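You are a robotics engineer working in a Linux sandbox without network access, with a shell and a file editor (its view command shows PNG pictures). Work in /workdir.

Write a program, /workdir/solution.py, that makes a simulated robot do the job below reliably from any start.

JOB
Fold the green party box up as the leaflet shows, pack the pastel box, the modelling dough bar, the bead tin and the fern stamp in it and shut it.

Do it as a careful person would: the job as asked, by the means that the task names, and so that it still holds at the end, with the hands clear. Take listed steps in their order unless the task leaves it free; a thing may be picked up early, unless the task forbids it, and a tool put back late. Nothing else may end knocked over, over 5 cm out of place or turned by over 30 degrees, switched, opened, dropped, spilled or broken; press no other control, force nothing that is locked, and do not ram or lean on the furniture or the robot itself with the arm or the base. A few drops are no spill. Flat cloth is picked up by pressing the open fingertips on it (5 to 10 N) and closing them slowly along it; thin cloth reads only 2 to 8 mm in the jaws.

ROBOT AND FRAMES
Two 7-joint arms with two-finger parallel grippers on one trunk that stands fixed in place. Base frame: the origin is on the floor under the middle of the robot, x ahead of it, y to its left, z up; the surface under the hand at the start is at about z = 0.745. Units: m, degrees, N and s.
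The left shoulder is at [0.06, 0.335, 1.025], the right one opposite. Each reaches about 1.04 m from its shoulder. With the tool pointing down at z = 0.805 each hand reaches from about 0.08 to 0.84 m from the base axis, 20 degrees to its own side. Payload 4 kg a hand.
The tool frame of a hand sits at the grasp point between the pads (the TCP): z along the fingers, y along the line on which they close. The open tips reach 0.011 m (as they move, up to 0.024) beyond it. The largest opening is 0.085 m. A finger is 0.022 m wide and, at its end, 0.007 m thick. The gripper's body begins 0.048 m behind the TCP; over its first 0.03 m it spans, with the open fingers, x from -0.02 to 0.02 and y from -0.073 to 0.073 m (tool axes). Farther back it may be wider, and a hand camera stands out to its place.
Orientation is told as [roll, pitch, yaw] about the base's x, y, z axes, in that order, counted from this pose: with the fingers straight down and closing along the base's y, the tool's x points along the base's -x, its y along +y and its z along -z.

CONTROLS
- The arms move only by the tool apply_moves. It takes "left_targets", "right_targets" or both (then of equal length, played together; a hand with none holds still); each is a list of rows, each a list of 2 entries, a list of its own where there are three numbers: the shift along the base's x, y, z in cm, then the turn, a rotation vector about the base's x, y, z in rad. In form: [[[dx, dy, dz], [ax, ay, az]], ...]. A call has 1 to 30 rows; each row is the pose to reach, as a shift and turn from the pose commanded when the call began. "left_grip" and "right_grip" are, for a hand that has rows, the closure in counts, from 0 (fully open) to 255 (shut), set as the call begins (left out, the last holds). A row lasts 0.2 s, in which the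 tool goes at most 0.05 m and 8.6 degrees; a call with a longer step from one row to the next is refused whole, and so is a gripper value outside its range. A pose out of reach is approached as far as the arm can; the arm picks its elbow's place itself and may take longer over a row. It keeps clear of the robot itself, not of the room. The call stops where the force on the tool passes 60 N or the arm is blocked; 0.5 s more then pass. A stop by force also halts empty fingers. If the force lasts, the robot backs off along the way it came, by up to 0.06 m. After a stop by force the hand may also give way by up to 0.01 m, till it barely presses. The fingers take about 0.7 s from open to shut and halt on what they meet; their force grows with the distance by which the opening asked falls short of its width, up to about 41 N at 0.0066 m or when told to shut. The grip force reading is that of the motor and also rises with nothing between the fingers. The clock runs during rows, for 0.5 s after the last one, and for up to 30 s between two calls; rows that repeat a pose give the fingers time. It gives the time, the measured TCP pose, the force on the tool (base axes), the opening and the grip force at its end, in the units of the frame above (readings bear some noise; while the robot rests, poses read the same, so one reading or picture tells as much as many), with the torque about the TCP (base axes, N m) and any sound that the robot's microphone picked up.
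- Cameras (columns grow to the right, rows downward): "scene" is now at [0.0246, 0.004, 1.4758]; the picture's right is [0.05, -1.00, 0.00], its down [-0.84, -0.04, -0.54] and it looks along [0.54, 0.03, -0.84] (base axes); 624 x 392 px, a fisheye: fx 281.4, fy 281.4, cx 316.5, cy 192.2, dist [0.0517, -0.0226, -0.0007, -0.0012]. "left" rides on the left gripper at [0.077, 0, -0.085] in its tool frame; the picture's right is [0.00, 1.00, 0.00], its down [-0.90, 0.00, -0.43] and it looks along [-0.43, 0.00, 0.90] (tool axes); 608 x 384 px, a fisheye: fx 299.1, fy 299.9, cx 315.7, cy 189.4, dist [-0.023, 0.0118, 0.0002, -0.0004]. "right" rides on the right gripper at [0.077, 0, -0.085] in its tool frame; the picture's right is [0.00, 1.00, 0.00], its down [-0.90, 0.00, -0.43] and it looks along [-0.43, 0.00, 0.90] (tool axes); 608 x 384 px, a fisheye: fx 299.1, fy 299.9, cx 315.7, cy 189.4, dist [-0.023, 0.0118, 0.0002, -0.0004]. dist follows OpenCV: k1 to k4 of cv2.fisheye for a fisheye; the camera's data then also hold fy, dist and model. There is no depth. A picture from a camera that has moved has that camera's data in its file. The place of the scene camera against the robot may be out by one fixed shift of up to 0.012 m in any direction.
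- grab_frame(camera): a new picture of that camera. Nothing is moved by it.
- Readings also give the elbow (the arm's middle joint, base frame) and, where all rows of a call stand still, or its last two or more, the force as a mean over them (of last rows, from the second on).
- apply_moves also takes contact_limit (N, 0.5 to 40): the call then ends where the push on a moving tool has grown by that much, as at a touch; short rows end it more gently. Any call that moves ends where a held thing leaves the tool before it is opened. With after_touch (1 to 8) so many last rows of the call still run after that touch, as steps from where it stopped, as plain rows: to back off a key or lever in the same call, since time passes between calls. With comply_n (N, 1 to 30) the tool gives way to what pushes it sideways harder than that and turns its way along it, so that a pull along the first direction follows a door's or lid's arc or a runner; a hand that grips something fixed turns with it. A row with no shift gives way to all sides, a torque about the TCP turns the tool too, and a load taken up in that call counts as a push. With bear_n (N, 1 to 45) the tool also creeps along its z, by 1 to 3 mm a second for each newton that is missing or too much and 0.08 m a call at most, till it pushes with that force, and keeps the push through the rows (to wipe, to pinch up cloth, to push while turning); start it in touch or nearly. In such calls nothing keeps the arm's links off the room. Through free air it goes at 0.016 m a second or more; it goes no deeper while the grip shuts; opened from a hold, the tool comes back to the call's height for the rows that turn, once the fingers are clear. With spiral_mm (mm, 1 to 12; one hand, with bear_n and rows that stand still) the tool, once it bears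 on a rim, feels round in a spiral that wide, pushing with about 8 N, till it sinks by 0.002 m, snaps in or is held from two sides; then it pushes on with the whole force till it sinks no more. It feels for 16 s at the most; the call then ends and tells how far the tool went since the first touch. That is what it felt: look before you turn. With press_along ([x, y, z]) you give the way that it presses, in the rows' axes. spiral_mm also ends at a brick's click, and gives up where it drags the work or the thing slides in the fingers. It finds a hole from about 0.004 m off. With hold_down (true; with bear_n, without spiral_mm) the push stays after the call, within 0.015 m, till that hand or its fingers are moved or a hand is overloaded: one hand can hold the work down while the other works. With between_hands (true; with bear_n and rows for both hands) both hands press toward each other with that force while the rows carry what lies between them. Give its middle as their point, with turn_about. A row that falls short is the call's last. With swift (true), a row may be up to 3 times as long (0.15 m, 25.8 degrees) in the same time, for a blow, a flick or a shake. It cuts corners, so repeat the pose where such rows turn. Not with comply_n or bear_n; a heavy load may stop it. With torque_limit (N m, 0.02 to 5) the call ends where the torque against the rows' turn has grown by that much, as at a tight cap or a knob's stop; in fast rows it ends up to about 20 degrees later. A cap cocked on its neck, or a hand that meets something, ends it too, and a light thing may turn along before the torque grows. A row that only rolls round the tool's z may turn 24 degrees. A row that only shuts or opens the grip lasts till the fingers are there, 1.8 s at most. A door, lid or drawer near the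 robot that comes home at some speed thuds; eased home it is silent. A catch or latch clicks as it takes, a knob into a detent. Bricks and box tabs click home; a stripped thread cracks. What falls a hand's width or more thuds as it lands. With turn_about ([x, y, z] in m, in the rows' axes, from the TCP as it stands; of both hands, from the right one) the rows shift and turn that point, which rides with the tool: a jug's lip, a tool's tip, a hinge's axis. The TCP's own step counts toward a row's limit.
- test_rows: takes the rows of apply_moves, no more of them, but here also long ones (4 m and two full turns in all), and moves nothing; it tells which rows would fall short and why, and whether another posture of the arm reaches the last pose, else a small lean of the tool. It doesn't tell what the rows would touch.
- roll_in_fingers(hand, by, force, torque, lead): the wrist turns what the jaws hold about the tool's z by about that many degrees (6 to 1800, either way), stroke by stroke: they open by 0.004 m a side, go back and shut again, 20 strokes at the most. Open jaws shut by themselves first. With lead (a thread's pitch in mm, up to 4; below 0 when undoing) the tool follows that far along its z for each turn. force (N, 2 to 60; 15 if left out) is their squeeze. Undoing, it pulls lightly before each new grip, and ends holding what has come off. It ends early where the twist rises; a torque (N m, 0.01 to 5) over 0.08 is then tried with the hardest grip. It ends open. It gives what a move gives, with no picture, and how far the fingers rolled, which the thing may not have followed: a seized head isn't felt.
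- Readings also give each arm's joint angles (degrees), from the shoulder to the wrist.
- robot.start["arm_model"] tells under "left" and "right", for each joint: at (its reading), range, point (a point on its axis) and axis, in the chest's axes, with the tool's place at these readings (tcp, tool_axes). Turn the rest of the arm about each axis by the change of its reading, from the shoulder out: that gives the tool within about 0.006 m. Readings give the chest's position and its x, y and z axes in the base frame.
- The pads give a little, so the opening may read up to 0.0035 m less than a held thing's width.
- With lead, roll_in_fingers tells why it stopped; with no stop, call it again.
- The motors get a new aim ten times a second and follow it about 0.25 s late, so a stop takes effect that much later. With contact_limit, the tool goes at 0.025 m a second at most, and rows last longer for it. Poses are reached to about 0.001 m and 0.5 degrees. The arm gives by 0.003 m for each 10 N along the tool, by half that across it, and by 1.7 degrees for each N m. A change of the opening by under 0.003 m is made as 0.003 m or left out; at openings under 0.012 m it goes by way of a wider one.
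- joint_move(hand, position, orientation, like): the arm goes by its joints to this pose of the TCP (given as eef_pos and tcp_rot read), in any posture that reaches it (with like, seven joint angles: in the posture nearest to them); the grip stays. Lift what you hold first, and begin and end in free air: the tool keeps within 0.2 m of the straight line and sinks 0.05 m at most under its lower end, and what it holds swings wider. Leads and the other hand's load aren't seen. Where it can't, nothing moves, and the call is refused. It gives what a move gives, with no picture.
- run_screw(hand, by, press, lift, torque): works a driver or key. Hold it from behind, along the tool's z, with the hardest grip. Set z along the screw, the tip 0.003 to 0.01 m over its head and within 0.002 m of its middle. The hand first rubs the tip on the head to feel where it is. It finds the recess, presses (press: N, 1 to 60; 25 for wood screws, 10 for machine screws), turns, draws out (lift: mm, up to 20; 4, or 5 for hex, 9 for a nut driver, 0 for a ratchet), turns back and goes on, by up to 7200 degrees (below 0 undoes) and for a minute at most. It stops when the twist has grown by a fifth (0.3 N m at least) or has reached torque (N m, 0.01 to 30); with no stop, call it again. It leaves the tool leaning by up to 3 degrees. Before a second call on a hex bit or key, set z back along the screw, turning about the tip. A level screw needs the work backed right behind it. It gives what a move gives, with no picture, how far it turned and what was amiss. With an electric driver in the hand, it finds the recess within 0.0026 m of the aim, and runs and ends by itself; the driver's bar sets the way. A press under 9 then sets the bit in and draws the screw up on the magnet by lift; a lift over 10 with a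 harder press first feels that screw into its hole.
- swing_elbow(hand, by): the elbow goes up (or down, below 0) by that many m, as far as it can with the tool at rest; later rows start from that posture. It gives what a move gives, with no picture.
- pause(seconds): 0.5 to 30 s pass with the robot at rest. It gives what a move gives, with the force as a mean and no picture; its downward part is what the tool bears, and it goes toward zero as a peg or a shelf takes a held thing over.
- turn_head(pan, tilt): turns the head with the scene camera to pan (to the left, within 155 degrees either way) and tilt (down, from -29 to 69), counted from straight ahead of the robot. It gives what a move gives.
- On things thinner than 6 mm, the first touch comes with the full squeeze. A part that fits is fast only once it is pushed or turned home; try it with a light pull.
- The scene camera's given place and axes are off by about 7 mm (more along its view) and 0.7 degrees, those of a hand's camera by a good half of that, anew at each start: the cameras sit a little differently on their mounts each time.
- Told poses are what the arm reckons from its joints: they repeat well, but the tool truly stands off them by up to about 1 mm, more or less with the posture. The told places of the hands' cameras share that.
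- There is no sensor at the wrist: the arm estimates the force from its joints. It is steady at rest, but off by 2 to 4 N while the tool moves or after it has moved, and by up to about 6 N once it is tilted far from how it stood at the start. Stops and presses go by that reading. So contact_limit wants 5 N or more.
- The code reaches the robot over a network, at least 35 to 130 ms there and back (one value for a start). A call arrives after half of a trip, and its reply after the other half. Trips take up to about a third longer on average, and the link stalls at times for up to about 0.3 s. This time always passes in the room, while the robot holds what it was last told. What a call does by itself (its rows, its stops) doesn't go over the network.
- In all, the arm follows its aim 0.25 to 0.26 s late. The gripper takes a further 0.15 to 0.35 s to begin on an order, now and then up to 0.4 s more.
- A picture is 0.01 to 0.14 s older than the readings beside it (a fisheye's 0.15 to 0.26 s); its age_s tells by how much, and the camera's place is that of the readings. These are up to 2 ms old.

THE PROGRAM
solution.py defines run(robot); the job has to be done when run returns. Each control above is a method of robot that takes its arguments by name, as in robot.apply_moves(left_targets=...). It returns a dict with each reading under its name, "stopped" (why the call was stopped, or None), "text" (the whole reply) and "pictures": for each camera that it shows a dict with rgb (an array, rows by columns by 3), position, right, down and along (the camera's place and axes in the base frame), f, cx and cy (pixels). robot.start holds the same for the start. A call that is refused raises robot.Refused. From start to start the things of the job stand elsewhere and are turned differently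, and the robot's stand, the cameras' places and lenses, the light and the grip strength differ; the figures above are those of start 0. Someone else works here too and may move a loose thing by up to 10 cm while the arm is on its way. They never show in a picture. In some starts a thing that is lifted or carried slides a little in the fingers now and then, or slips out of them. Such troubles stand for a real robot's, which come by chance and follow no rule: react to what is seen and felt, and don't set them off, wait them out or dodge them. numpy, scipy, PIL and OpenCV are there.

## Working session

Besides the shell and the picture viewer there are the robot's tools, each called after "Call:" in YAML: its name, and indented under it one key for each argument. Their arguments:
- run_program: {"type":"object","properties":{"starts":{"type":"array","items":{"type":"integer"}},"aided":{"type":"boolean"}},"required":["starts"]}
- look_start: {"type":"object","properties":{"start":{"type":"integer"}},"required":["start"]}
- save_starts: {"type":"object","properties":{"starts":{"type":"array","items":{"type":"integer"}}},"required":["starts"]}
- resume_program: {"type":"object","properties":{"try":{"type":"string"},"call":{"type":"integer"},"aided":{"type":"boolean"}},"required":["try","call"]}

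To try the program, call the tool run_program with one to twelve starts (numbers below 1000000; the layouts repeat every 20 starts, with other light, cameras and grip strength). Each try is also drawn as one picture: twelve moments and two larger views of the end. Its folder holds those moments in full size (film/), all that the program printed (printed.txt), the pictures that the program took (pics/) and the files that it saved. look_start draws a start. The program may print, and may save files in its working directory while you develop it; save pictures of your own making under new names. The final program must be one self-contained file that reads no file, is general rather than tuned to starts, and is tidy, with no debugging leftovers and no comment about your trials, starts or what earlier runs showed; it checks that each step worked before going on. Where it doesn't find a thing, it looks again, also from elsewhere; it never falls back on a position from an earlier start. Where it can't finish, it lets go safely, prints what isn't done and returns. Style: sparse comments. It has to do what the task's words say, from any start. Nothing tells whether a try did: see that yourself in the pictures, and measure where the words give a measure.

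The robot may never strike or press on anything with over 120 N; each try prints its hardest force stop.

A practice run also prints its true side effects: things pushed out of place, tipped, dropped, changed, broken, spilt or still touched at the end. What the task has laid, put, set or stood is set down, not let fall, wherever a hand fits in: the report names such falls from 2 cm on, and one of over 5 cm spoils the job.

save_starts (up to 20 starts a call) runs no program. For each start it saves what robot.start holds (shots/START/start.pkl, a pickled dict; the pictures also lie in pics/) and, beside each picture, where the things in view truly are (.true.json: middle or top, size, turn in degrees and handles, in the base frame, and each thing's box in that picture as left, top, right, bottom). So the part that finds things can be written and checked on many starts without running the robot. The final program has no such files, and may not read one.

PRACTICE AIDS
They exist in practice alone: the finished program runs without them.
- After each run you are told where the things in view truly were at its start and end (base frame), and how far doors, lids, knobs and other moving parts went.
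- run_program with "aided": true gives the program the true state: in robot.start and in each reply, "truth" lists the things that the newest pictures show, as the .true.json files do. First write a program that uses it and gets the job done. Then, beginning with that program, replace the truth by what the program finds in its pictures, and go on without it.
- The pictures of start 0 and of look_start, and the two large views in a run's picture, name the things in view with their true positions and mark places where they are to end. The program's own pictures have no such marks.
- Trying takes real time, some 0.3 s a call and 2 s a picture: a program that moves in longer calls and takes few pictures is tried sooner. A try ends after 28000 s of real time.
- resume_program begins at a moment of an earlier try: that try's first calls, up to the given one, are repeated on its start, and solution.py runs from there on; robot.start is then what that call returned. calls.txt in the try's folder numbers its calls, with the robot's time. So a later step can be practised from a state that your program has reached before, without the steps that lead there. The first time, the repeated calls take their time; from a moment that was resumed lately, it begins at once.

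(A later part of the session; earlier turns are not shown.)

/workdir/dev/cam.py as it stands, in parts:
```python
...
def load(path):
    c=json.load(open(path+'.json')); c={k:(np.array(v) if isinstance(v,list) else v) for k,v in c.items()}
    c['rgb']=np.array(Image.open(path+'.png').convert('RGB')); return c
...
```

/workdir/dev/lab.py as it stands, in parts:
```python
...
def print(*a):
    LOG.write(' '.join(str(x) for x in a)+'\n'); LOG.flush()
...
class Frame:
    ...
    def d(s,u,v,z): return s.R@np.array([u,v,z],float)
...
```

View /workdir/pics/b.png

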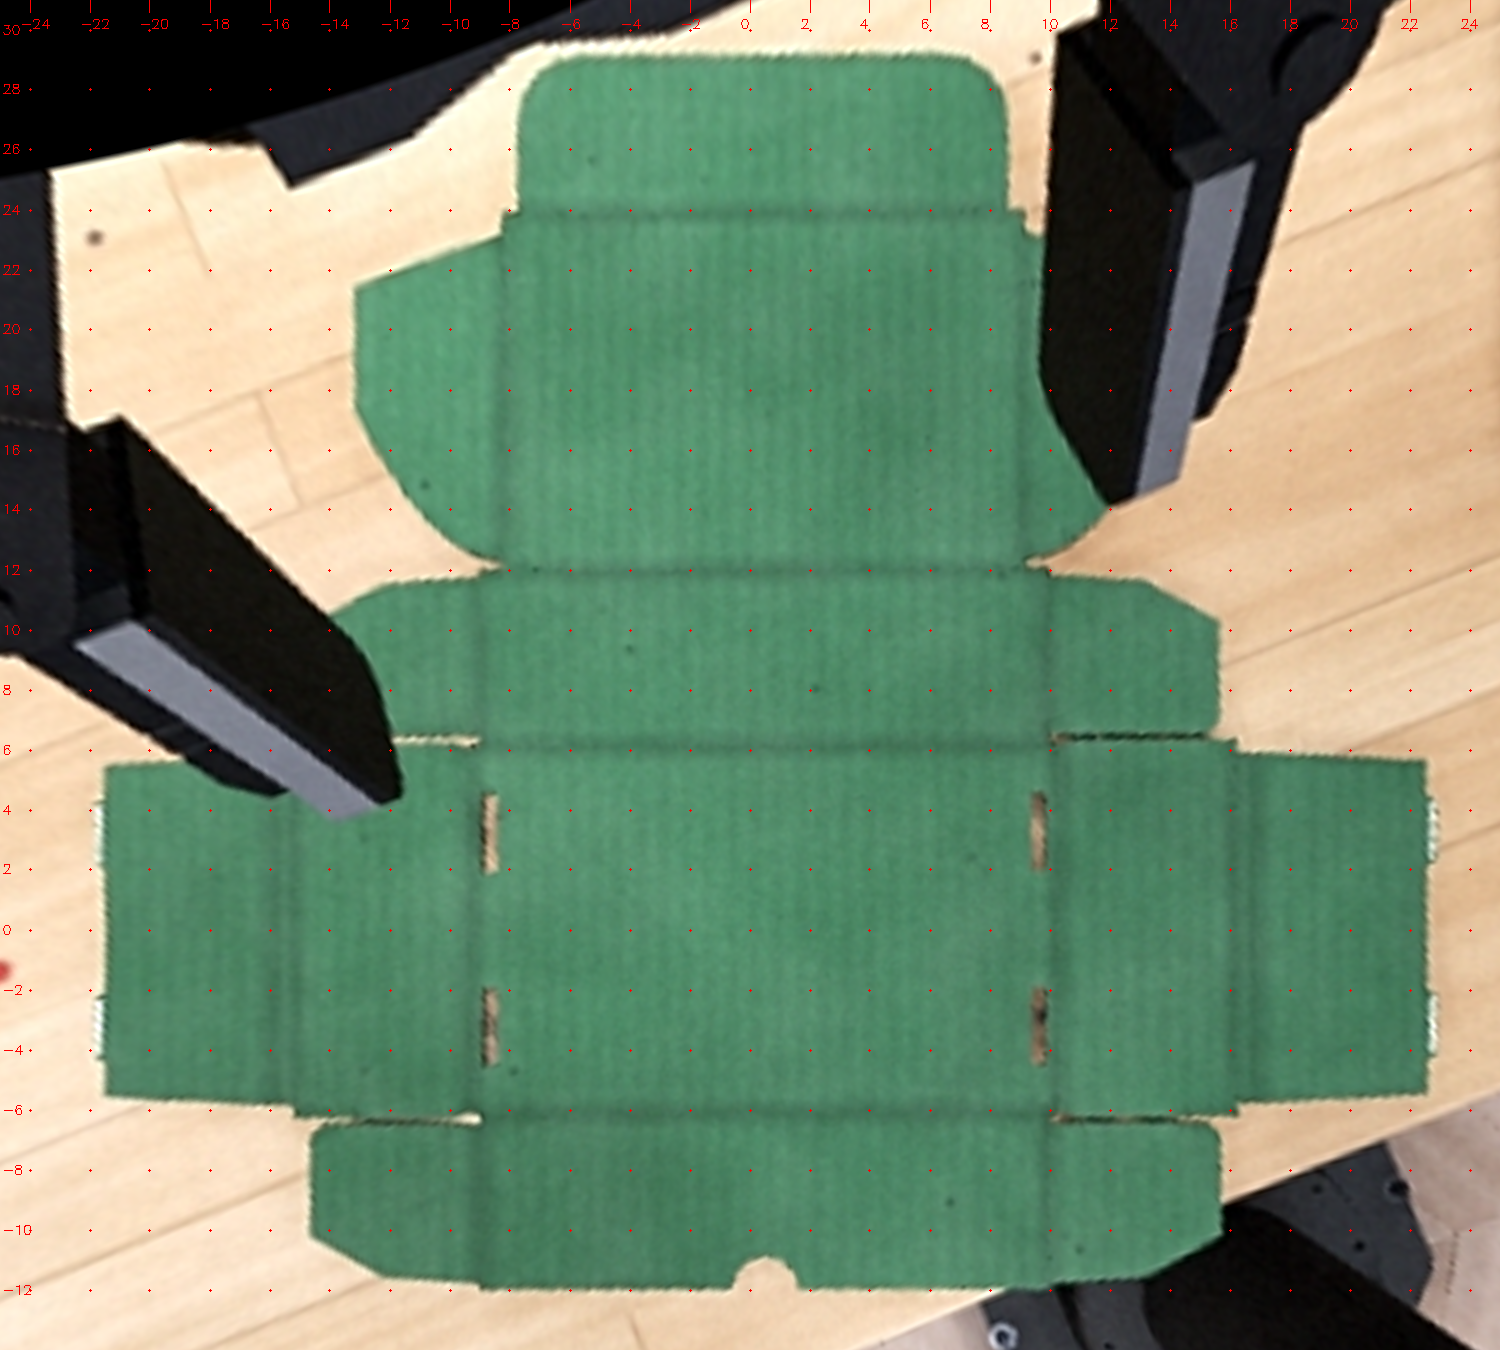

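```bash
cd /workdir; cat dev/cam.py dev/ortho.py dev/grip.py; ls runs/015_start8 runs/015_start8/film runs/015_start8/pics; cat runs/015_start8/log.txt
```

```text
import numpy as np, json, cv2
from PIL import Image
def load(path):
    c=json.load(open(path+'.json')); c={k:(np.array(v) if isinstance(v,list) else v) for k,v in c.items()}
    c['rgb']=np.array(Image.open(path+'.png').convert('RGB')); return c
def project(c,P):
    d=np.asarray(P,float)-c['position']
    x=d@c['right']; y=d@c['down']; z=d@c['along']
    r=np.hypot(x,y)+1e-12; t=np.arctan2(r,z); k=c['dist']; t2=t*t
    td=t*(1+t2*(k[0]+t2*(k[1]+t2*(k[2]+t2*k[3]))))
    return np.stack([c['cx']+c['f']*td*x/r, c['cy']+c['fy']*td*y/r],-1)
import sys; sys.path.insert(0,'dev')
from cam import *
c=load('runs/002_start0/pics/007_left')
yaw=np.radians(-112.0); U=np.array([np.cos(yaw),np.sin(yaw),0]); V=np.array([-np.sin(yaw),np.cos(yaw),0])
O=np.array([0.465,0.229,0.7475])
s=3000
u,v=np.meshgrid(np.arange(-0.25,0.25,1/s),np.arange(0.31,-0.14,-1/s))
def orth(c):
    px=project(c,O+u[...,None]*U+v[...,None]*V).astype(np.float32)
    return cv2.remap(c['rgb'],px[...,0],px[...,1],cv2.INTER_CUBIC)
im=orth(c)
for k in range(-24,25,2):
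    x=int((k/100+0.25)*s); cv2.line(im,(x,0),(x,12),(255,0,0),1); cv2.putText(im,str(k),(x-10,28),0,0.45,(255,0,0),1)
    for j in range(-12,31,2):
        y=int((0.31-j/100)*s); cv2.circle(im,(x,y),1,(255,0,0),-1)
for j in range(-12,31,2):
    y=int((0.31-j/100)*s); cv2.putText(im,str(j),(2,y+4),0,0.45,(255,0,0),1)
Image.fromarray(im).save('pics/b.png')
import re,ast
seen=set()
for l in open('runs/002_start0/printed.txt'):
    if l.startswith("{'name") and 'pivot' in l:
        t=ast.literal_eval(l)
        if t['name'] in seen: continue
        seen.add(t['name'])
        f=lambda p:np.round([(np.array(p)-O)@U*1000,(np.array(p)-O)@V*1000],1)
        print(t['name'][16:],'c',f(t['centre']),'piv',f(t['pivot']),[f(h) for h in t.get('handles',[])])
Image.open('runs/002_start0/pics/004_left.png').rotate(180).crop((130,40,520,384)).resize((1560,1376),Image.LANCZOS).save('pics/a.png')
import sys,glob; sys.path.insert(0,'dev')
from cam import *
fs=sorted(f[:-4] for f in glob.glob('runs/003_start19/pics/*_right.png'))[1:]
s=3500
a,z=np.meshgrid(np.arange(-0.11,0.09,1/s),np.arange(0.17,-0.035,-1/s))
ims=[]
for f in fs:
    c=load(f)
    P=np.array([0.45,0.08,0.86])+a[...,None]*np.array([1,0,0])+z[...,None]*np.array([0,0,1])
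    px=project(c,P).astype(np.float32)
    im=cv2.remap(c['rgb'],px[...,0],px[...,1],cv2.INTER_CUBIC)
    im=(255*(im/255.)**0.6).astype(np.uint8)
    for k in range(-10,9):
        x=int((k/100+0.11)*s); cv2.putText(im,str(k),(x-8,12),0,0.4,(255,0,0),1)
        for j in range(-3,17):
            y=int((0.17-j/100)*s); cv2.circle(im,(x,y),1,(255,0,0),-1); cv2.putText(im,str(j),(2,y+4),0,0.4,(255,0,0),1)
    ims.append(im)
Image.fromarray(np.vstack([np.hstack(ims[:2]),np.hstack(ims[2:4])])).save('pics/a.png')
runs/015_start8:
calls.txt
film
film.png
log.txt
pics
printed.txt
solution.py

runs/015_start8/film:
00_0s.png
01_5s.png
02_5s.png
03_10s.png
04_17s.png
05_17s.png
06_23s.png
07_23s.png
08_30s.png
09_31s.png
10_31s.png
11_31s.png

runs/015_start8/pics:
000_left.json
000_left.png
000_right.json
000_right.png
000_scene.json
000_scene.png
007_scene.json
007_scene.png
029_scene.json
029_scene.png
  !24.6mm 0.5deg right tip [42.5 11.6 -5.2] F [10.3 -6.4 32.9] w 0.086 q [30, 60, -20, 72, -1, 31, 46]
 right tip [42.5 11.6 -5.2] F [10.3 -6.4 32.9] w 0.086 q [30, 60, -20, 72, -1, 31, 46]
  !25.9mm 1.1deg right tip [42.1  9.  -5.3] F [ 7.3  1.7 30.6] w 0.0864 q [31, 60, -20, 74, -1, 29, 46]
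 right tip [42.1  9.  -5.3] F [ 7.3  1.7 30.6] w 0.0864 q [31, 60, -20, 74, -1, 29, 46]
 | [0.526, 0.241, 0.746] -97.0 0 {}
  !9.7mm 1.0deg left tip [-32.8 -66.  -11.9] F [ -3.2 -16.6   4.5] w 0.0856 q [147, -56, 121, 117, 69, 50, 31]
pad left tip [-32.8 -66.  -11.9] F [ -3.2 -16.6   4.5] w 0.0856 q [147, -56, 121, 117, 69, 50, 31]
  !9.5mm 1.3deg left tip [-32.9 -65.7 -10.9] F [ -2.5 -13.9  -0.5] w 0.0856 q [147, -57, 121, 116, 68, 51, 31]
3 [1.6] [ -2.5 -13.9  -0.5] [ -33.3 -108.5    1.4] [ 2.5  5.  27.4] [-0. 10.  1.]
  !9.9mm 1.2deg left tip [-33.1 -65.7  -8.8] F [ -1.6 -13.5  -0.9] w 0.0856 q [147, -56, 121, 116, 68, 51, 32]
6 [3.5] [ -1.6 -13.5  -0.9] [ -33.4 -108.5    3.5] [ 2.5  4.9 27.4] [-0. 10.  1.]
  !9.6mm 1.4deg left tip [-33.3 -65.1  -6.2] F [ -2.8 -15.5  -0.8] w 0.0856 q [147, -56, 120, 116, 68, 51, 32]
9 [6.2] [ -2.8 -15.5  -0.8] [ -33.7 -107.9    6.2] [ 2.4  5.1 27.2] [-0. 10.  1.]
  !9.6mm 1.2deg left tip [-33.3 -64.9  -4. ] F [ -3.5 -13.9  -1.9] w 0.0856 q [146, -56, 120, 116, 67, 52, 32]
11 [8.1] [ -3.5 -13.9  -1.9] [ -33.7 -107.7    8.3] [ 2.4  5.1 27.3] [-0. 10.  1.]
  !9.1mm 1.2deg left tip [-33.1 -64.3  -2. ] F [ -4.2 -14.   -2.5] w 0.0856 q [146, -56, 120, 116, 67, 52, 32]
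13 [10.2] [ -4.2 -14.   -2.5] [ -33.5 -107.1   10.3] [ 2.5  5.1 27.3] [-0. 10.  1.]
  !9.3mm 1.3deg left tip [-33.3 -64.   -0.4] F [ -3.1 -15.2  -2.6] w 0.0856 q [146, -56, 120, 116, 67, 52, 33]
15 [12.0] [ -3.1 -15.2  -2.6] [ -33.7 -106.8   11.9] [ 2.5  5.2 27.3] [-0. 10.  1.]
  !9.0mm 1.2deg left tip [-33.2 -63.4   1.4] F [ -4.1 -13.6  -3.1] w 0.0856 q [146, -56, 119, 116, 66, 52, 33]
17 [13.6] [ -4.1 -13.6  -3.1] [ -33.6 -106.2   13.7] [ 2.4  5.1 27.3] [-0. 10.  1.]
  !9.0mm 1.2deg left tip [-33.3 -62.7   4.1] F [ -2.8 -13.5  -1.9] w 0.0856 q [146, -56, 119, 116, 66, 52, 33]
20 [16.4] [ -2.8 -13.5  -1.9] [ -33.7 -105.5   16.4] [ 2.4  5.3 27.3] [-0. 10.  1.]
  !8.9mm 1.2deg left tip [-33.1 -62.    6.5] F [ -4.7 -11.9  -1. ] w 0.0856 q [146, -55, 119, 115, 66, 53, 33]
23 [18.9] [ -4.7 -11.9  -1. ] [ -33.4 -104.8   18.8] [ 2.5  5.3 27.2] [-0. 10.  1.]
  !8.2mm 1.2deg left tip [-33.1 -60.5   9.4] F [ -4.8 -11.4  -0.5] w 0.0856 q [146, -55, 118, 115, 65, 53, 34]
26 [21.7] [ -4.8 -11.4  -0.5] [ -33.5 -103.3   21.7] [ 2.3  5.3 27.1] [-0. 10.  1.]
  !7.9mm 1.1deg left tip [-33.2 -58.9  13.4] F [-5.1 -9.9  0.7] w 0.0856 q [146, -55, 118, 115, 65, 54, 34]
30 [25.9] [-5.1 -9.9  0.7] [ -33.6 -101.8   25.6] [ 2.4  5.4 27.2] [-0. 10.  1.]
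  !7.2mm 1.2deg left tip [-33.  -56.5  17.2] F [ -4.9 -10.3   2.3] w 0.0856 q [146, -55, 117, 114, 64, 54, 35]
35 [30.5] [ -4.9 -10.3   2.3] [-33.3 -99.3  29.5] [ 2.3  5.5 27.1] [-0. 11.  1.]
  !7.1mm 1.1deg left tip [-32.9 -54.4  20.7] F [-3.8 -9.1  2.2] w 0.0856 q [145, -55, 117, 114, 63, 55, 36]
40 [34.6] [-3.8 -9.1  2.2] [-33.2 -97.2  33. ] [ 2.4  5.4 27.1] [-0. 11.  1.]
==== pad [11.7]
 | [0.536, 0.24, 0.746] -99.0 0 {'right outer wall': 0.7, 'front wall': 11.7, 'left outer wall': 0.7}
```

```bash
cd /workdir; for n in 012 013; do echo == $n; cut -c1-230 runs/${n}_start8/log.txt | tail -32; done; sed -n '/^def run/,$p' runs/013_start8/solution.py
```

```text
== 012
 | [0.477, 0.187, 0.746] -88.0 0 {'front wall': 35.4}
  !3.3mm 0.5deg right tip [ 58.6 -77.1  49. ] F [-1.5 -3.7  0.2] w 0.0 q [24, 53, -46, 86, 40, 49, 103]
[86.3] right tip [ 58.6 -77.1  49. ] F [-1.5 -3.7  0.2] w 0.0 q [24, 53, -46, 86, 40, 49, 103]
===== 90 0 [86.3, 42.2]
[88.2] right tip [ 59.7 -75.1  49.1] F [-0.1 -5.1  0.3] w 0.0 q [24, 53, -46, 86, 39, 50, 103]
[88.4] right tip [ 59.8 -74.7  49.1] F [-0.2 -4.7  0. ] w 0.0 q [24, 53, -46, 86, 40, 49, 103]
===== 90 20 [88.2, 51.0]
[88.3] right tip [ 60.3 -74.9  49. ] F [-1.1 -2.8 -0.2] w 0.0 q [24, 53, -46, 86, 40, 49, 103]
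===== 90 0 [88.3, 51.0]
[88.8] right tip [ 59.6 -74.4  48.1] F [ 0.1 -3.5  1.3] w 0.0 q [24, 53, -46, 86, 40, 49, 103]
===== 90 0 [88.8, 51.1]
[107.5] right tip [ 59.5 -58.7  46.5] F [-0.8 -5.2  3. ] w 0.0 q [23, 55, -46, 84, 39, 51, 105]
===== 110 0 [107.5, 55.2]
[127.8] right tip [ 59.1 -43.6  40.2] F [-1.6 -4.8  2.9] w 0.0 q [23, 56, -46, 81, 39, 51, 107]
===== 130 0 [127.8, 64.2]
  !6.5mm 0.5deg right tip [ 59.4 -35.1  32.4] F [ 1.8 -8.8 11.7] w 0.0 q [23, 57, -46, 80, 40, 51, 108]
[141.3] right tip [ 59.4 -35.1  32.4] F [ 1.8 -8.8 11.7] w 0.0 q [23, 57, -46, 80, 40, 51, 108]
===== 150 0 [141.3, 72.3]
  !15.5mm 0.4deg right tip [ 59.6 -30.6  26. ] F [  8.7 -16.6  27.6] w 0.0 q [23, 58, -45, 80, 40, 51, 109]
[150.0] right tip [ 59.6 -30.6  26. ] F [  8.7 -16.6  27.6] w 0.0 q [23, 58, -45, 80, 40, 51, 109]
===== 170 0 [150.0, 80.7]
  !7.6mm 0.2deg right tip [ 59.4 -27.2  18.7] F [ 3.6 -8.1 14.2] w 0.0 q [23, 59, -44, 80, 40, 50, 109]
[160.0] right tip [ 59.4 -27.2  18.7] F [ 3.6 -8.1 14.2] w 0.0 q [23, 59, -44, 80, 40, 50, 109]
[160.4] right tip [ 59.3 -26.8  18.5] F [ 3.1 -7.5 13.7] w 0.0 q [23, 59, -44, 80, 40, 50, 109]
===== 170 20 [160.0, 96.1]
[96.1]
 | [0.477, 0.187, 0.746] -87.0 0 {'right front ear': -43.8, 'front wall': 96.1, 'left front ear': -43.8}
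== 013
  !5.6mm 1.1deg left tip [ -21.6 -125.7    2.4] F [-0.3 -8.5 -0.4] w 0.0 q [140, -67, 103, 124, 76, 68, 109]
6 [2.3] [-0.3 -8.5 -0.4] [ -21.9 -114.7    2.2]
  !5.6mm 1.1deg left tip [ -21.3 -125.5    4.9] F [-0.5 -7.6 -1.4] w 0.0 q [140, -66, 102, 124, 75, 68, 109]
9 [4.7] [-0.5 -7.6 -1.4] [ -21.7 -114.5    4.7]
  !5.9mm 1.1deg left tip [ -21.7 -125.1    7.1] F [-0.9 -7.7 -1.9] w 0.0 q [140, -66, 102, 124, 75, 68, 109]
12 [6.9] [-0.9 -7.7 -1.9] [ -22.  -114.1    6.9]
  !6.0mm 1.0deg left tip [ -21.6 -124.3   10. ] F [-1.4 -7.6 -2. ] w 0.0 q [140, -66, 102, 124, 74, 68, 110]
16 [10.0] [-1.4 -7.6 -2. ] [ -22.  -113.3    9.8]
20 [0.0] [-0.3  0.4  0.7] [ -20.4 -106.3   15.5]
==== 2 [0.0, 0.0, 2.3, 4.7, 6.9, 10.0, 0.0, 0.0]
  !7.6mm 0.9deg left tip [ -20.7 -127.7    0.8] F [ -2.5 -13.4  13.1] w 0.0 q [141, -68, 104, 119, 71, 70, 114]
3 left tip [ -20.7 -127.7    0.8] F [ -2.5 -13.4  13.1] w 0.0 q [141, -68, 104, 119, 71, 70, 114]
  !6.2mm 0.8deg left tip [ -21.1 -126.5    1.6] F [ -2.8 -10.8   0.3] w 0.0 q [142, -69, 104, 116, 68, 73, 117]
3 [0.4] [ -2.8 -10.8   0.3] [ -21.7 -115.6    0.1]
  !6.2mm 1.0deg left tip [ -21.2 -126.2    4.2] F [ -2.  -10.4  -1.3] w 0.0 q [143, -70, 104, 112, 65, 76, 120]
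6 [2.0] [ -2.  -10.4  -1.3] [ -21.7 -115.4    2.1]
9 [0.3] [1.6 0.6 1.6] [ -20.1 -108.6    6.1]
==== 3 [-0.0, 0.4, 2.0, 0.3, 0.3]
  !7.6mm 1.3deg left tip [ -19.6 -131.2    0.2] F [  0.5 -15.5  14.7] w 0.0 q [139, -66, 104, 127, 80, 64, 106]
4 left tip [ -19.6 -131.2    0.2] F [  0.5 -15.5  14.7] w 0.0 q [139, -66, 104, 127, 80, 64, 106]
  !5.7mm 1.0deg left tip [ -20.6 -129.1    0.9] F [  0.1 -10.9   2.2] w 0.0 q [139, -65, 104, 127, 80, 64, 106]
3 [0.5] [  0.1 -10.9   2.2] [ -21.4 -118.2    1.5]
  !5.9mm 1.1deg left tip [ -20.3 -129.2    3.3] F [-0.1 -9.9  0.9] w 0.0 q [139, -65, 103, 127, 80, 65, 106]
6 [3.0] [-0.1 -9.9  0.9] [ -21.1 -118.2    3.9]
  !5.9mm 1.1deg left tip [ -20.4 -128.7    5.7] F [-0.7 -9.   0.5] w 0.0 q [139, -65, 103, 127, 79, 65, 106]
9 [5.3] [-0.7 -9.   0.5] [ -21.2 -117.7    6.3]
  !6.4mm 1.1deg left tip [ -20.5 -128.5    7.9] F [-0.9 -8.7 -0.3] w 0.0 q [139, -65, 103, 126, 79, 65, 106]
12 [7.6] [-0.9 -8.7 -0.3] [ -21.3 -117.6    8.5]
  !6.0mm 1.1deg left tip [ -20.7 -127.3   11.3] F [-0.7 -9.5  0.1] w 0.0 q [139, -64, 102, 126, 78, 65, 107]
16 [10.0] [-0.7 -9.5  0.1] [ -21.5 -116.3   11.9]
20 [0.0] [-0.5  1.1  0.9] [ -20.1 -108.8   18.1]
==== 4 [0.0, 0.5, 3.0, 5.3, 7.6, 10.0, 0.0, 0.0]
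def run(robot):
    b=Bot(robot)
    b.F=F=Frame(robot.start['truth'][0])
    Rb=rot([0,0,1],F.yaw+90)
    R=Rb@rpy(0,0,0)
    b.go('left',tcp(F.p(-85,-125,100),R,-0.011),R,grip=255)
    Rr=Rb@rpy(25,0,0)@rot([0,0,1],90)
    b.go('right',tcp(F.p(50,0,60),Rr),Rr,grip=0)
    b.go('right',F.p(50,0,8)-Rr[:,2]*0.011,Rr)
    b.go('right',F.p(50,0,-14)-Rr[:,2]*0.011,Rr,step=0.003); b.say('right')
    b.truth()
    def ang(): return [t['now'] for t in b.last['truth'] if t['name'].endswith('front wall')]
    for k,(push,lean,follow,zd) in enumerate([(7,0,0,-1),(7,-4,1,-1),(10,0,0,-3),(10,-4,1,-3),(7,4,0,-3)]):
        b.F=F=Frame(b.last['truth'][0])
        def P(v,z,t=0):
            R=Rb@rpy(0,-lean+follow*t,0); return tcp(F.p(-20,v,z+max(0,22*np.sin(np.radians(lean)))),R,-0.011),R
        b.path('left',[P(-126,20),P(-126,6)])
        b.path('left',[P(-126,zd),P(-119.5+push,zd)],step=0.002); b.say('left',k)
        r=58-push; a=ang()
        for t in [3,6,9,12,16,20,25,30]:
            b.path('left',[P(-61.5-r*np.cos(np.radians(t)),r*np.sin(np.radians(t))-1,t)],step=0.004); a+=ang()
            print(t,ang(),np.round(b.last['left_force']@F.R,1),np.round(F.inv(b.pose('left')[0]+b.pose('left')[1]@[-0.011,0,0.024]),1))
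            if a[-1]<a[-2]-0.5: break
        b.path('left',[P(-135,25)]); a+=ang()
        print('====',k,a)
        if a[-1]>3:
            b.path('left',[P(-135,70),P(-100,70),P(-100,0)],step=0.02); b.path('left',[P(-100,60),P(-130,60)]); print(ang())
```

```bash
cd /workdir; cat > dev/layouts.py <<'E'
import json,pickle,numpy as np,glob
out={}
for s in range(20):
    T={}
    for f in glob.glob(f'shots/{s}/pics/*.true.json'):
        t=json.load(open(f))
        for x in (t if isinstance(t,list) else t['things']): T[x['name']]=x
    b=T['green party box']; d=T.get('party favours board')
    out[s]={k:(v['centre'][:2],v['yaw']) for k,v in T.items() if 'yaw' in v and 'centre' in v}
    print(s,b['centre'][:2],b['yaw'],d and (d['centre'][:2],d['yaw']),[k for k in T if not k.startswith('green') and k not in('pastel box','modelling dough bar','bead tin','fern stamp','party favours board')])
json.dump(out,open('dev/layouts.json','w'))
E
python3 dev/layouts.py; python3 -c "
import pickle
s=pickle.load(open('shots/8/start.pkl','rb'))
import pprint; pprint.pprint(s['arm_model'],width=200); print(s.keys())"
```

```text
0 [0.465, 0.229] -112.0 ([0.559, -0.203], 157.0) []
1 [0.525, 0.122] -31.0 ([0.474, -0.275], -177.0) []
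2 [0.482, 0.126] -30.0 ([0.537, -0.284], 49.0) []
3 [0.486, 0.32] -170.0 ([0.53, -0.125], 112.0) []
4 [0.412, 0.331] -67.0 ([0.513, -0.018], -144.0) []
5 [0.573, 0.339] -87.0 None []
6 [0.497, 0.204] -79.0 ([0.587, -0.149], -149.0) []
7 [0.538, 0.245] -124.0 ([0.499, -0.248], -89.0) []
8 [0.525, 0.24] -97.0 ([0.615, -0.11], 78.0) []
9 [0.412, 0.221] -91.0 ([0.42, -0.15], -138.0) []
10 [0.398, 0.319] -59.0 ([0.49, -0.122], -83.0) []
11 [0.397, 0.294] -100.0 None []
12 [0.413, 0.293] 1.0 ([0.481, -0.088], -172.0) ['party box leaflet']
13 [0.448, 0.198] -56.0 ([0.385, -0.2], 97.0) []
14 [0.389, 0.16] -105.0 ([0.53, -0.141], -117.0) []
15 [0.41, 0.113] -151.0 ([0.479, -0.305], -164.0) []
16 [0.521, 0.26] -128.0 ([0.495, -0.177], -175.0) []
17 [0.392, 0.129] -85.0 ([0.442, -0.234], -106.0) []
18 [0.466, 0.207] -107.0 ([0.523, -0.289], 159.0) []
19 [0.453, 0.192] -84.0 None []
{'left': {'at': [134.55, -45.11, 79.78, 89.76, 44.65, 97.35, 128.38],
          'axis': [[0.0, 0.0, -1.0], [0.7127, -0.7015, 0.0], [0.497, 0.5049, 0.7057], [0.6136, 0.3705, -0.6973], [0.6156, -0.7774, 0.1287], [0.784, 0.6208, -0.0004], [0.0001, -0.0009, -1.0]],
          'point': [[0.06, 0.33, -0.1284], [0.0638, 0.3262, 0.0], [0.1729, 0.428, 0.1485], [0.2736, 0.5319, 0.3014], [0.398, 0.3674, 0.3326], [0.4631, 0.285, 0.3463], [0.463, 0.2847, 0.1788]],
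          'range': [[-175.0, 175.0], [-126.0, 126.0], [-175.0, 175.0], [2.0, 145.0], [-175.0, 175.0], [-117.0, 117.0], [-175.0, 175.0]],
          'slides': [False, False, False, False, False, False, False],
          'tcp': [0.463, 0.2846, 0.0368],
          'tool_axes': [[-1.0, 0.0002, -0.0001], [0.0002, 1.0, -0.0009], [0.0001, -0.0009, -1.0]]},
 'right': {'at': [-3.8, 34.25, -41.97, 80.78, 23.11, 73.71, 140.24],
           'axis': [[0.0, 0.0, 1.0], [0.0663, 0.9978, 0.0], [-0.5615, 0.0373, -0.8266], [-0.5023, 0.7785, 0.3764], [-0.739, -0.6125, 0.2805], [-0.6382, 0.7699, -0.0004], [-0.0002, 0.0004, 1.0]],
           'point': [[0.06, -0.33, -0.1284],
                     [0.0596, -0.3354, 0.0],
                     [0.1774, -0.3496, 0.1739],
                     [0.2923, -0.3525, 0.3502],
                     [0.4431, -0.2198, 0.2941],
                     [0.5213, -0.1548, 0.2644],
                     [0.5212, -0.1547, 0.097]],
           'range': [[-175.0, 175.0], [-126.0, 126.0], [-175.0, 175.0], [2.0, 145.0], [-175.0, 175.0], [-117.0, 117.0], [-175.0, 175.0]],
           'slides': [False, False, False, False, False, False, False],
           'tcp': [0.5212, -0.1548, -0.0451],
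           'tool_axes': [[-1.0, 0.0017, -0.0002], [0.0017, 1.0, -0.0003], [0.0002, -0.0004, -1.0]]}}
dict_keys(['stopped', 'text', 'clock', 'left_eef_pos', 'left_tcp_rot', 'left_force', 'left_wrist_torque', 'left_width', 'left_finger_force', 'left_joint angles', 'left_elbow', 'right_eef_pos', 'right_tcp_rot', 'right_force', 'right_wrist_torque', 'right_width', 'right_finger_force', 'right_joint angles', 'right_elbow', 'chest position', 'chest axes', 'head pan, tilt', 'pictures', 'arm_model'])
```

```bash
cd /workdir
python3 dev/grip.py; ls runs/003_start19/pics; sed -n '/^def run/,$p' runs/003_start19/solution.py
```

```text
000_left.json
000_left.png
000_right.json
000_right.png
000_scene.json
000_scene.png
005_right.json
005_right.png
007_right.json
007_right.png
010_right.json
010_right.png
012_right.json
012_right.png
def run(robot):
    b=Bot(robot)
    # gripper portraits
    b.go('left',[0.45,0.08,0.86],rpy(0,0,0),grip=255); b.say('left'); print(b.last.keys())
    R=rpy(70,0,0)@rot([0,0,1],90)
    b.jump('right',[0.45,-0.10,0.86],R); b.say('right')
    robot.grab_frame(camera='right')
    b.go('left',[0.45,0.08,0.86],rpy(0,0,90)); b.say('left')
    robot.grab_frame(camera='right')
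    b.go('left',[0.45,0.08,0.86],rpy(0,0,90),grip=128); b.say('left')
    robot.grab_frame(camera='right')
    b.go('left',[0.45,0.08,0.86],rpy(0,0,90),grip=0); b.say('left')
    robot.grab_frame(camera='right')
    b.go('right',[0.45,-0.2,0.95])
    b.go('left',[0.45,-0.06,0.79],rpy(0,0,90),grip=255)
    b.go('left',[0.45,-0.06,0.755],contact_limit=5,step=0.003); b.say('left')
    b.last=robot.pause(seconds=0.5); b.say('left')
    b.go('left',[0.45,-0.06,0.79])
```

View /workdir/pics/a.png

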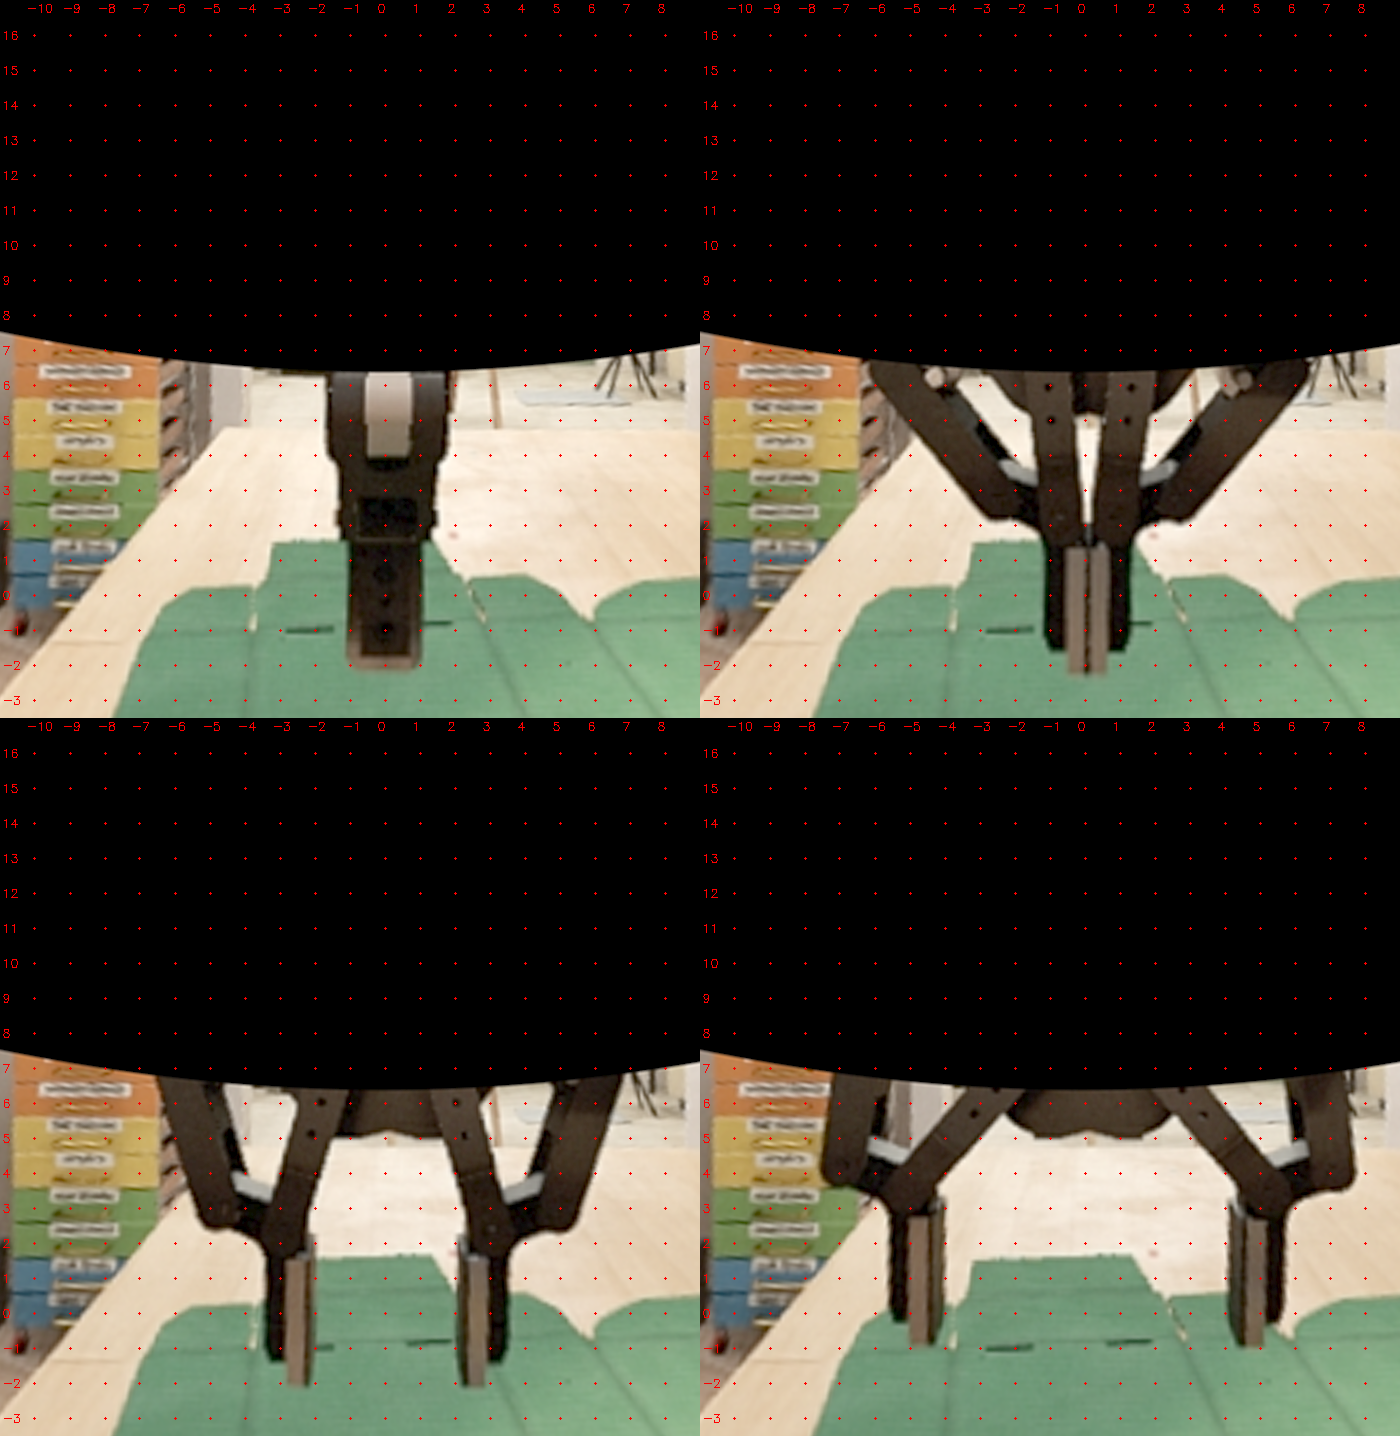

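```bash
cd /workdir; cat > dev/lab2.py <<'E'
import numpy as np, json, pickle, time
from scipy.spatial.transform import Rotation as Rot
np.set_printoptions(precision=1, suppress=True, linewidth=200)
DOWN = np.diag([-1.0, 1.0, -1.0])
TABLE=0.745
def rpy(r,p,y): return Rot.from_euler('xyz',[r,p,y],degrees=True).as_matrix()@DOWN
def rot(axis,deg): return Rot.from_rotvec(np.array(axis,float)/np.linalg.norm(axis)*np.radians(deg)).as_matrix()
def sin(d): return np.sin(np.radians(d))
def cos(d): return np.cos(np.radians(d))
def tool(cam,lu=0,lv=0):
    """camera azimuth from +u, wrist leaning by lu toward +u and lv toward +v (deg)"""
    return Rot.from_rotvec(np.radians([-lv,lu,0])).as_matrix()@rot([0,0,1],cam+180)@DOWN
LOG=open('log.txt','w')
def print(*a):
    LOG.write(' '.join(str(x) for x in a)+'\n'); LOG.flush()
SHORT={'front wall':'F','back wall':'B','lid':'L','tuck flap':'T'}
for s_,c_ in(('left','l'),('right','r')):
    for n_,k_ in(('front ear','fe'),('back ear','be'),('outer wall','o'),('wall top','t'),('inner wall','i'),('lid wing','w')): SHORT[s_+' '+n_]=c_+k_
class Frame:
    def __init__(s,x,y,yaw):
        s.R=rot([0,0,1],yaw); s.o=np.array([x,y,TABLE]); s.yaw=yaw
    def p(s,q): return s.o+s.R@np.array(q,float)/1000
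    def inv(s,p): return (np.array(p)-s.o)@s.R*1000
    def pose(s,q,R,off=(0,0,24)):
        R=s.R@R; return s.p(q)-R@np.array(off,float)/1000,R
class Bot:
    def __init__(s, robot):
        s.r=robot; s.last=robot.start; s.T=robot.start.get('truth',[]); s.F=None; s.A={}
        s.cmd={h:s.pose(h) for h in('left','right')}
    def pose(s,h): return np.array(s.last[h+'_eef_pos']), rpy(*s.last[h+'_tcp_rot'])
    def take(s,r):
        s.last=r; s.T=r.get('truth',s.T); return r
    def dense(s,h,way,step):
        out=[]; p0,Ra=s.cmd[h]
        for p,R in way:
            rv=Rot.from_matrix(R@Ra.T).as_rotvec()
            n=int(max(1,np.ceil(np.linalg.norm(p-p0)/step*1000),np.ceil(np.degrees(np.linalg.norm(rv))/8)))
            out+=[(p0+(p-p0)*k/n,Rot.from_rotvec(rv*k/n).as_matrix()@Ra) for k in range(1,n+1)]
            p0,Ra=p,R
        return out
    def move(s,left=None,right=None,step=40,lg=None,rg=None,**kw):
        ways={h:w for h,w in(('left',left),('right',right)) if w}
        if len(ways)==2 and len(left)==len(right):
            pts={h:[] for h in ways}; keep=dict(s.cmd)
            for k in range(len(left)):
                d={h:s.dense(h,[ways[h][k]],step) for h in ways}; n=max(map(len,d.values()))
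                for h in ways:
                    (p0,Ra),(p,R)=s.cmd[h],ways[h][k]; rv=Rot.from_matrix(R@Ra.T).as_rotvec()
                    pts[h]+=[(p0+(p-p0)*j/n,Rot.from_rotvec(rv*j/n).as_matrix()@Ra) for j in range(1,n+1)]; s.cmd[h]=ways[h][k]
            s.cmd=keep
        else: pts={h:s.dense(h,w,step) for h,w in ways.items()}
        n=max(map(len,pts.values()))
        for h in pts: pts[h]+=[pts[h][-1]]*(n-len(pts[h]))
        for i in range(0,n,20):
            a={}
            for h in pts:
                p0,Ra=s.cmd[h]
                a[h+'_targets']=[[list((p-p0)*100),list(Rot.from_matrix(R@Ra.T).as_rotvec())] for p,R in pts[h][i:i+20]]
                g=lg if h=='left' else rg
                if g is not None: a[h+'_grip']=int(g)
            s.take(s.r.apply_moves(**a,**kw))
            for h in pts:
                goal=pts[h][i:i+20][-1]; p,R=s.pose(h)
                e=np.linalg.norm(p-goal[0])*1000; ang=np.degrees(Rot.from_matrix(R@goal[1].T).magnitude())
                f=np.linalg.norm(s.last[h+'_force'])
                bad=s.last['stopped'] or e>4+f*0.9 or ang>3+f*0.1
                s.cmd[h]=(p,R) if bad or 'bear_n' in kw else goal
                if bad: s.say(h,f'  !!{e:.1f}mm {ang:.1f}deg')
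            if s.last['stopped']: break
        return s.last
    def go(s,h,way,grip=None,**kw):
        if isinstance(way,tuple): way=[way]
        return s.move(**{h:way,h[0]+'g':grip},**kw)
    def up(s,h,dz,**kw): return s.go(h,(s.cmd[h][0]+[0,0,dz/1000],s.cmd[h][1]),**kw)
    def jump(s,h,pose,grip=None,**kw):
        p,R=pose; e=Rot.from_matrix(R@DOWN).as_euler('xyz',degrees=True)
        s.take(s.r.joint_move(hand=h,position=[float(x) for x in p],orientation=[float(x) for x in e],**kw))
        s.cmd[h]=s.pose(h)
        return s.go(h,pose,grip=grip)
    def wait(s,t):
        while t>0: s.take(s.r.pause(seconds=min(30,t))); t-=30
    def extra(s):
        return [l.replace('the force on the tool changed by as much as was asked; the commanded pose now lies on the row\'s line, as far along as the tool got','touch') for l in s.last['text'].split('\n') if l and not l.startswith(('left','right','chest','head','clock'))]
    def say(s,h,tag='',off=(0,0,24)):
        L=s.last; p,R=s.pose(h); F=s.F
        print(tag,h[0],F.inv(p+R@np.array(off)/1000),'F',np.array(L[h+'_force'])@F.R,'w',round(L[h+'_width']*1000,1),'q',*[round(q) for q in L[h+'_joint angles']],*s.extra())
    def look(s,cam='scene'):
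        s.T=s.r.grab_frame(camera=cam)['truth']
    def angles(s):
        d={SHORT[t['name'][16:]]:t['now'] for t in s.T if 'now' in t}; s.A.update(d); return d
    def box(s): return [t for t in s.T if t['name']=='green party box'][0]
    def locate(s):
        t=s.box(); o=np.array(t['centre'][:2]); yaw=t['yaw']
        ax=[np.degrees(np.arctan2(p['axis'][1],p['axis'][0])) for p in s.T if p['name'].endswith(('front wall','back wall','outer wall'))]
        if ax: yaw+=np.mean([(a-yaw+45)%90-45 for a in ax]+[0])
        s.F=Frame(*o,yaw); return s.F
    def show(s,tag='',h=None):
        t=s.box(); d=s.F.inv(t['centre']); x=''
        if h:
            p,R=s.pose(h); x=f"{s.F.inv(p+R[:,2]*0.024)} F{np.array(s.last[h+'_force'])@s.F.R}"
        print(tag,x,f"| d({d[0]:.0f},{d[1]:.0f},{d[2]:.0f},{t['yaw']-s.F.yaw:.0f}) tilt{t['tilt']}",' '.join(f'{k}={v:.0f}' for k,v in sorted(s.angles().items()) if abs(v)>1.5),*s.extra())
FRONT,BACK=-90,90
E
cat dev/lab2.py > solution.py; cat >> solution.py <<'E'
def run(robot):
    b=Bot(robot); F=b.locate()
    b.jump('left',F.pose((-10,300,150),tool(BACK)),grip=255); b.say('left')
    Rh=tool(FRONT,0,-30); O=(0,0,11)
    b.go('right',F.pose((10,-48,100),Rh,O),grip=0); b.say('right')
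    b.go('right',F.pose((10,-48,12),Rh,O)); 
    b.go('right',F.pose((10,-48,-12),Rh,O),step=3); b.say('right')
    b.look(); F=b.locate(); b.show()
    R=tool(BACK); S=(-11,0,24); L=230.5
    b.go('left',F.pose((0,300,20),R,S)); b.go('left',[F.pose((0,300,-1),R,S),F.pose((0,292-6,-1),R,S)],step=3); b.say('left'); b.show('push','left')
    def arc(t,r): return F.pose((0,61.5+r*cos(t),r*sin(t)-1),R,S)
    for a in [(2,4,6),(8,10,12),(15,20),(25,30),(35,40,45),(50,55,60),(65,70,75),(80,85,90),(95,100,105)]:
        b.go('left',[arc(t,L-6-t*0.12) for t in a],step=10); b.show(a[-1],'left')
    b.look()
    for t,r in [(110,190),(118,160),(124,130),(130,110),(133,110)]:
        b.go('left',arc(t,r),step=10); b.show(t,'left')
    b.look(); b.say('left')
    for w in (20,40,120):
        b.wait(w); b.show('held %d'%w,'left')
        b.go('left',[arc(t,110) for t in (125,120)]+[F.pose((0,40,200),R,S),F.pose((0,70,260),R,S),F.pose((0,120,300),R,S)],step=15); b.show('free')
        b.wait(10); b.show('free 10')
        if w==120: break
        b.go('left',[F.pose((0,200,300),R,S),F.pose((0,200,210),R,S)]+[arc(t,215) for t in (70,80,90,100)]+[arc(t,r) for t,r in [(110,190),(118,160),(124,130),(130,110),(133,110)]],step=15); b.show('again','left')
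    b.wait(60); b.show('free 70'); b.look()
E
```

```text
(no output)
```

Call:
run_program:
  starts: [19]
  aided: true

```text
start 19: the program ran to its end; ended at 356 s after 47 calls; force stops 0; side effects: party box is still touched; picture: runs/016_start19/film.png
truly, at the start (base frame, m): green party box middle [0.453, 0.192, 0.746], turned -84.0 degrees; pastel box middle [0.511, -0.138, 0.762], turned -13.0 degrees; green party box inside top [0.457, 0.193, 0.748], turned -84.0 degrees; modelling dough bar middle [0.599, -0.16, 0.763], turned -20.0 degrees; bead tin middle [0.483, -0.226, 0.762], turned -21.0 degrees; fern stamp middle [0.572, -0.252, 0.763], turned -10.0 degrees; green party box right back ear middle [0.555, 0.08, 0.746], turned to 0.0 degrees (shut 90.0, open 0.0); green party box back wall middle [0.543, 0.202, 0.746], turned to -0.0 degrees (shut 90.0, open 0.0); green party box right outer wall middle [0.467, 0.065, 0.746], turned to 0.0 degrees (shut 90.0, open 0.0); green party box right wall top middle [0.471, 0.032, 0.746], turned to 0.0 degrees (shut 90.0, open 0.0); green party box right lid wing middle [0.645, 0.104, 0.746], turned to 0.0 degrees (shut 90.0, open 0.0); green party box lid middle [0.632, 0.212, 0.746], turned to -0.0 degrees (shut 90.0, open 0.0); green party box right inner wall middle [0.474, 0.0, 0.746], turned to 0.0 degrees (shut 90.0, open 0.0); green party box right front ear middle [0.377, 0.061, 0.746], turned to -0.0 degrees (shut 90.0, open 0.0); green party box front wall middle [0.363, 0.182, 0.746], turned to 0.0 degrees (shut 90.0, open 0.0); green party box left back ear middle [0.528, 0.324, 0.746], turned to 0.0 degrees (shut 90.0, open 0.0)
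truly, at the end (base frame, m): green party box middle [0.455, 0.196, 0.747], turned -84.0 degrees; pastel box middle [0.511, -0.138, 0.762], turned -13.0 degrees; green party box inside top [0.459, 0.196, 0.748], turned -84.0 degrees; modelling dough bar middle [0.599, -0.16, 0.763], turned -20.0 degrees; bead tin middle [0.483, -0.226, 0.762], turned -21.0 degrees; fern stamp middle [0.572, -0.252, 0.763], turned -10.0 degrees; green party box front wall middle [0.364, 0.186, 0.747], turned to 0.3 degrees (shut 90.0, open 0.0); green party box right front ear middle [0.378, 0.065, 0.747], turned to 0.0 degrees (shut 90.0, open 0.0); green party box right outer wall middle [0.468, 0.069, 0.747], turned to 0.2 degrees (shut 90.0, open 0.0); green party box left front ear middle [0.352, 0.308, 0.747], turned to 0.0 degrees (shut 90.0, open 0.0); green party box back wall middle [0.545, 0.206, 0.747], turned to -0.1 degrees (shut 90.0, open 0.0); green party box left outer wall middle [0.441, 0.323, 0.747], turned to 0.0 degrees (shut 90.0, open 0.0); green party box right wall top middle [0.472, 0.036, 0.747], turned to -0.0 degrees (shut 90.0, open 0.0); green party box left wall top middle [0.438, 0.356, 0.747], turned to -0.0 degrees (shut 90.0, open 0.0); green party box right back ear middle [0.557, 0.084, 0.747], turned to 0.0 degrees (shut 90.0, open 0.0); green party box right inner wall middle [0.475, 0.004, 0.747], turned to -0.0 degrees (shut 90.0, open 0.0)
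truly, parts that move: green party box right back ear turns from 90 (shut) to 0 (open) degrees: 0 at the start, 0 to 0 on the way, 0 at the end; green party box back wall turns from 90 (shut) to 0 (open) degrees: -0 at the start, -0.1 to 6.5 on the way, -0.1 at the end; green party box right outer wall turns from 90 (shut) to 0 (open) degrees: 0 at the start, 0 to 0.2 on the way, 0.2 at the end; green party box right wall top turns from 90 (shut) to 0 (open) degrees: 0 at the start, 0 to 0 on the way, -0 at the end; green party box right lid wing turns from 90 (shut) to 0 (open) degrees: 0 at the start, 0 to 0 on the way, 0 at the end; green party box lid turns from 90 (shut) to 0 (open) degrees: -0 at the start, -0 to 29.5 on the way, 9.6 at the end; green party box right inner wall turns from 90 (shut) to 0 (open) degrees: 0 at the start, 0 to 0 on the way, -0 at the end; green party box right front ear turns from 90 (shut) to 0 (open) degrees: -0 at the start, -0 to 0.1 on the way, 0 at the end
```

```bash
cd /workdir; cat L; ./L 80 200
```

```text
#!/bin/bash
d=$(ls -d /workdir/runs/*/ | sort -V | tail -${1:-1} | head -1); echo $d; cut -c1-${2:-330} $d/log.txt
/workdir/runs/002_start0/cut: /workdir/runs/002_start0//log.txt: No such file or directory
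```

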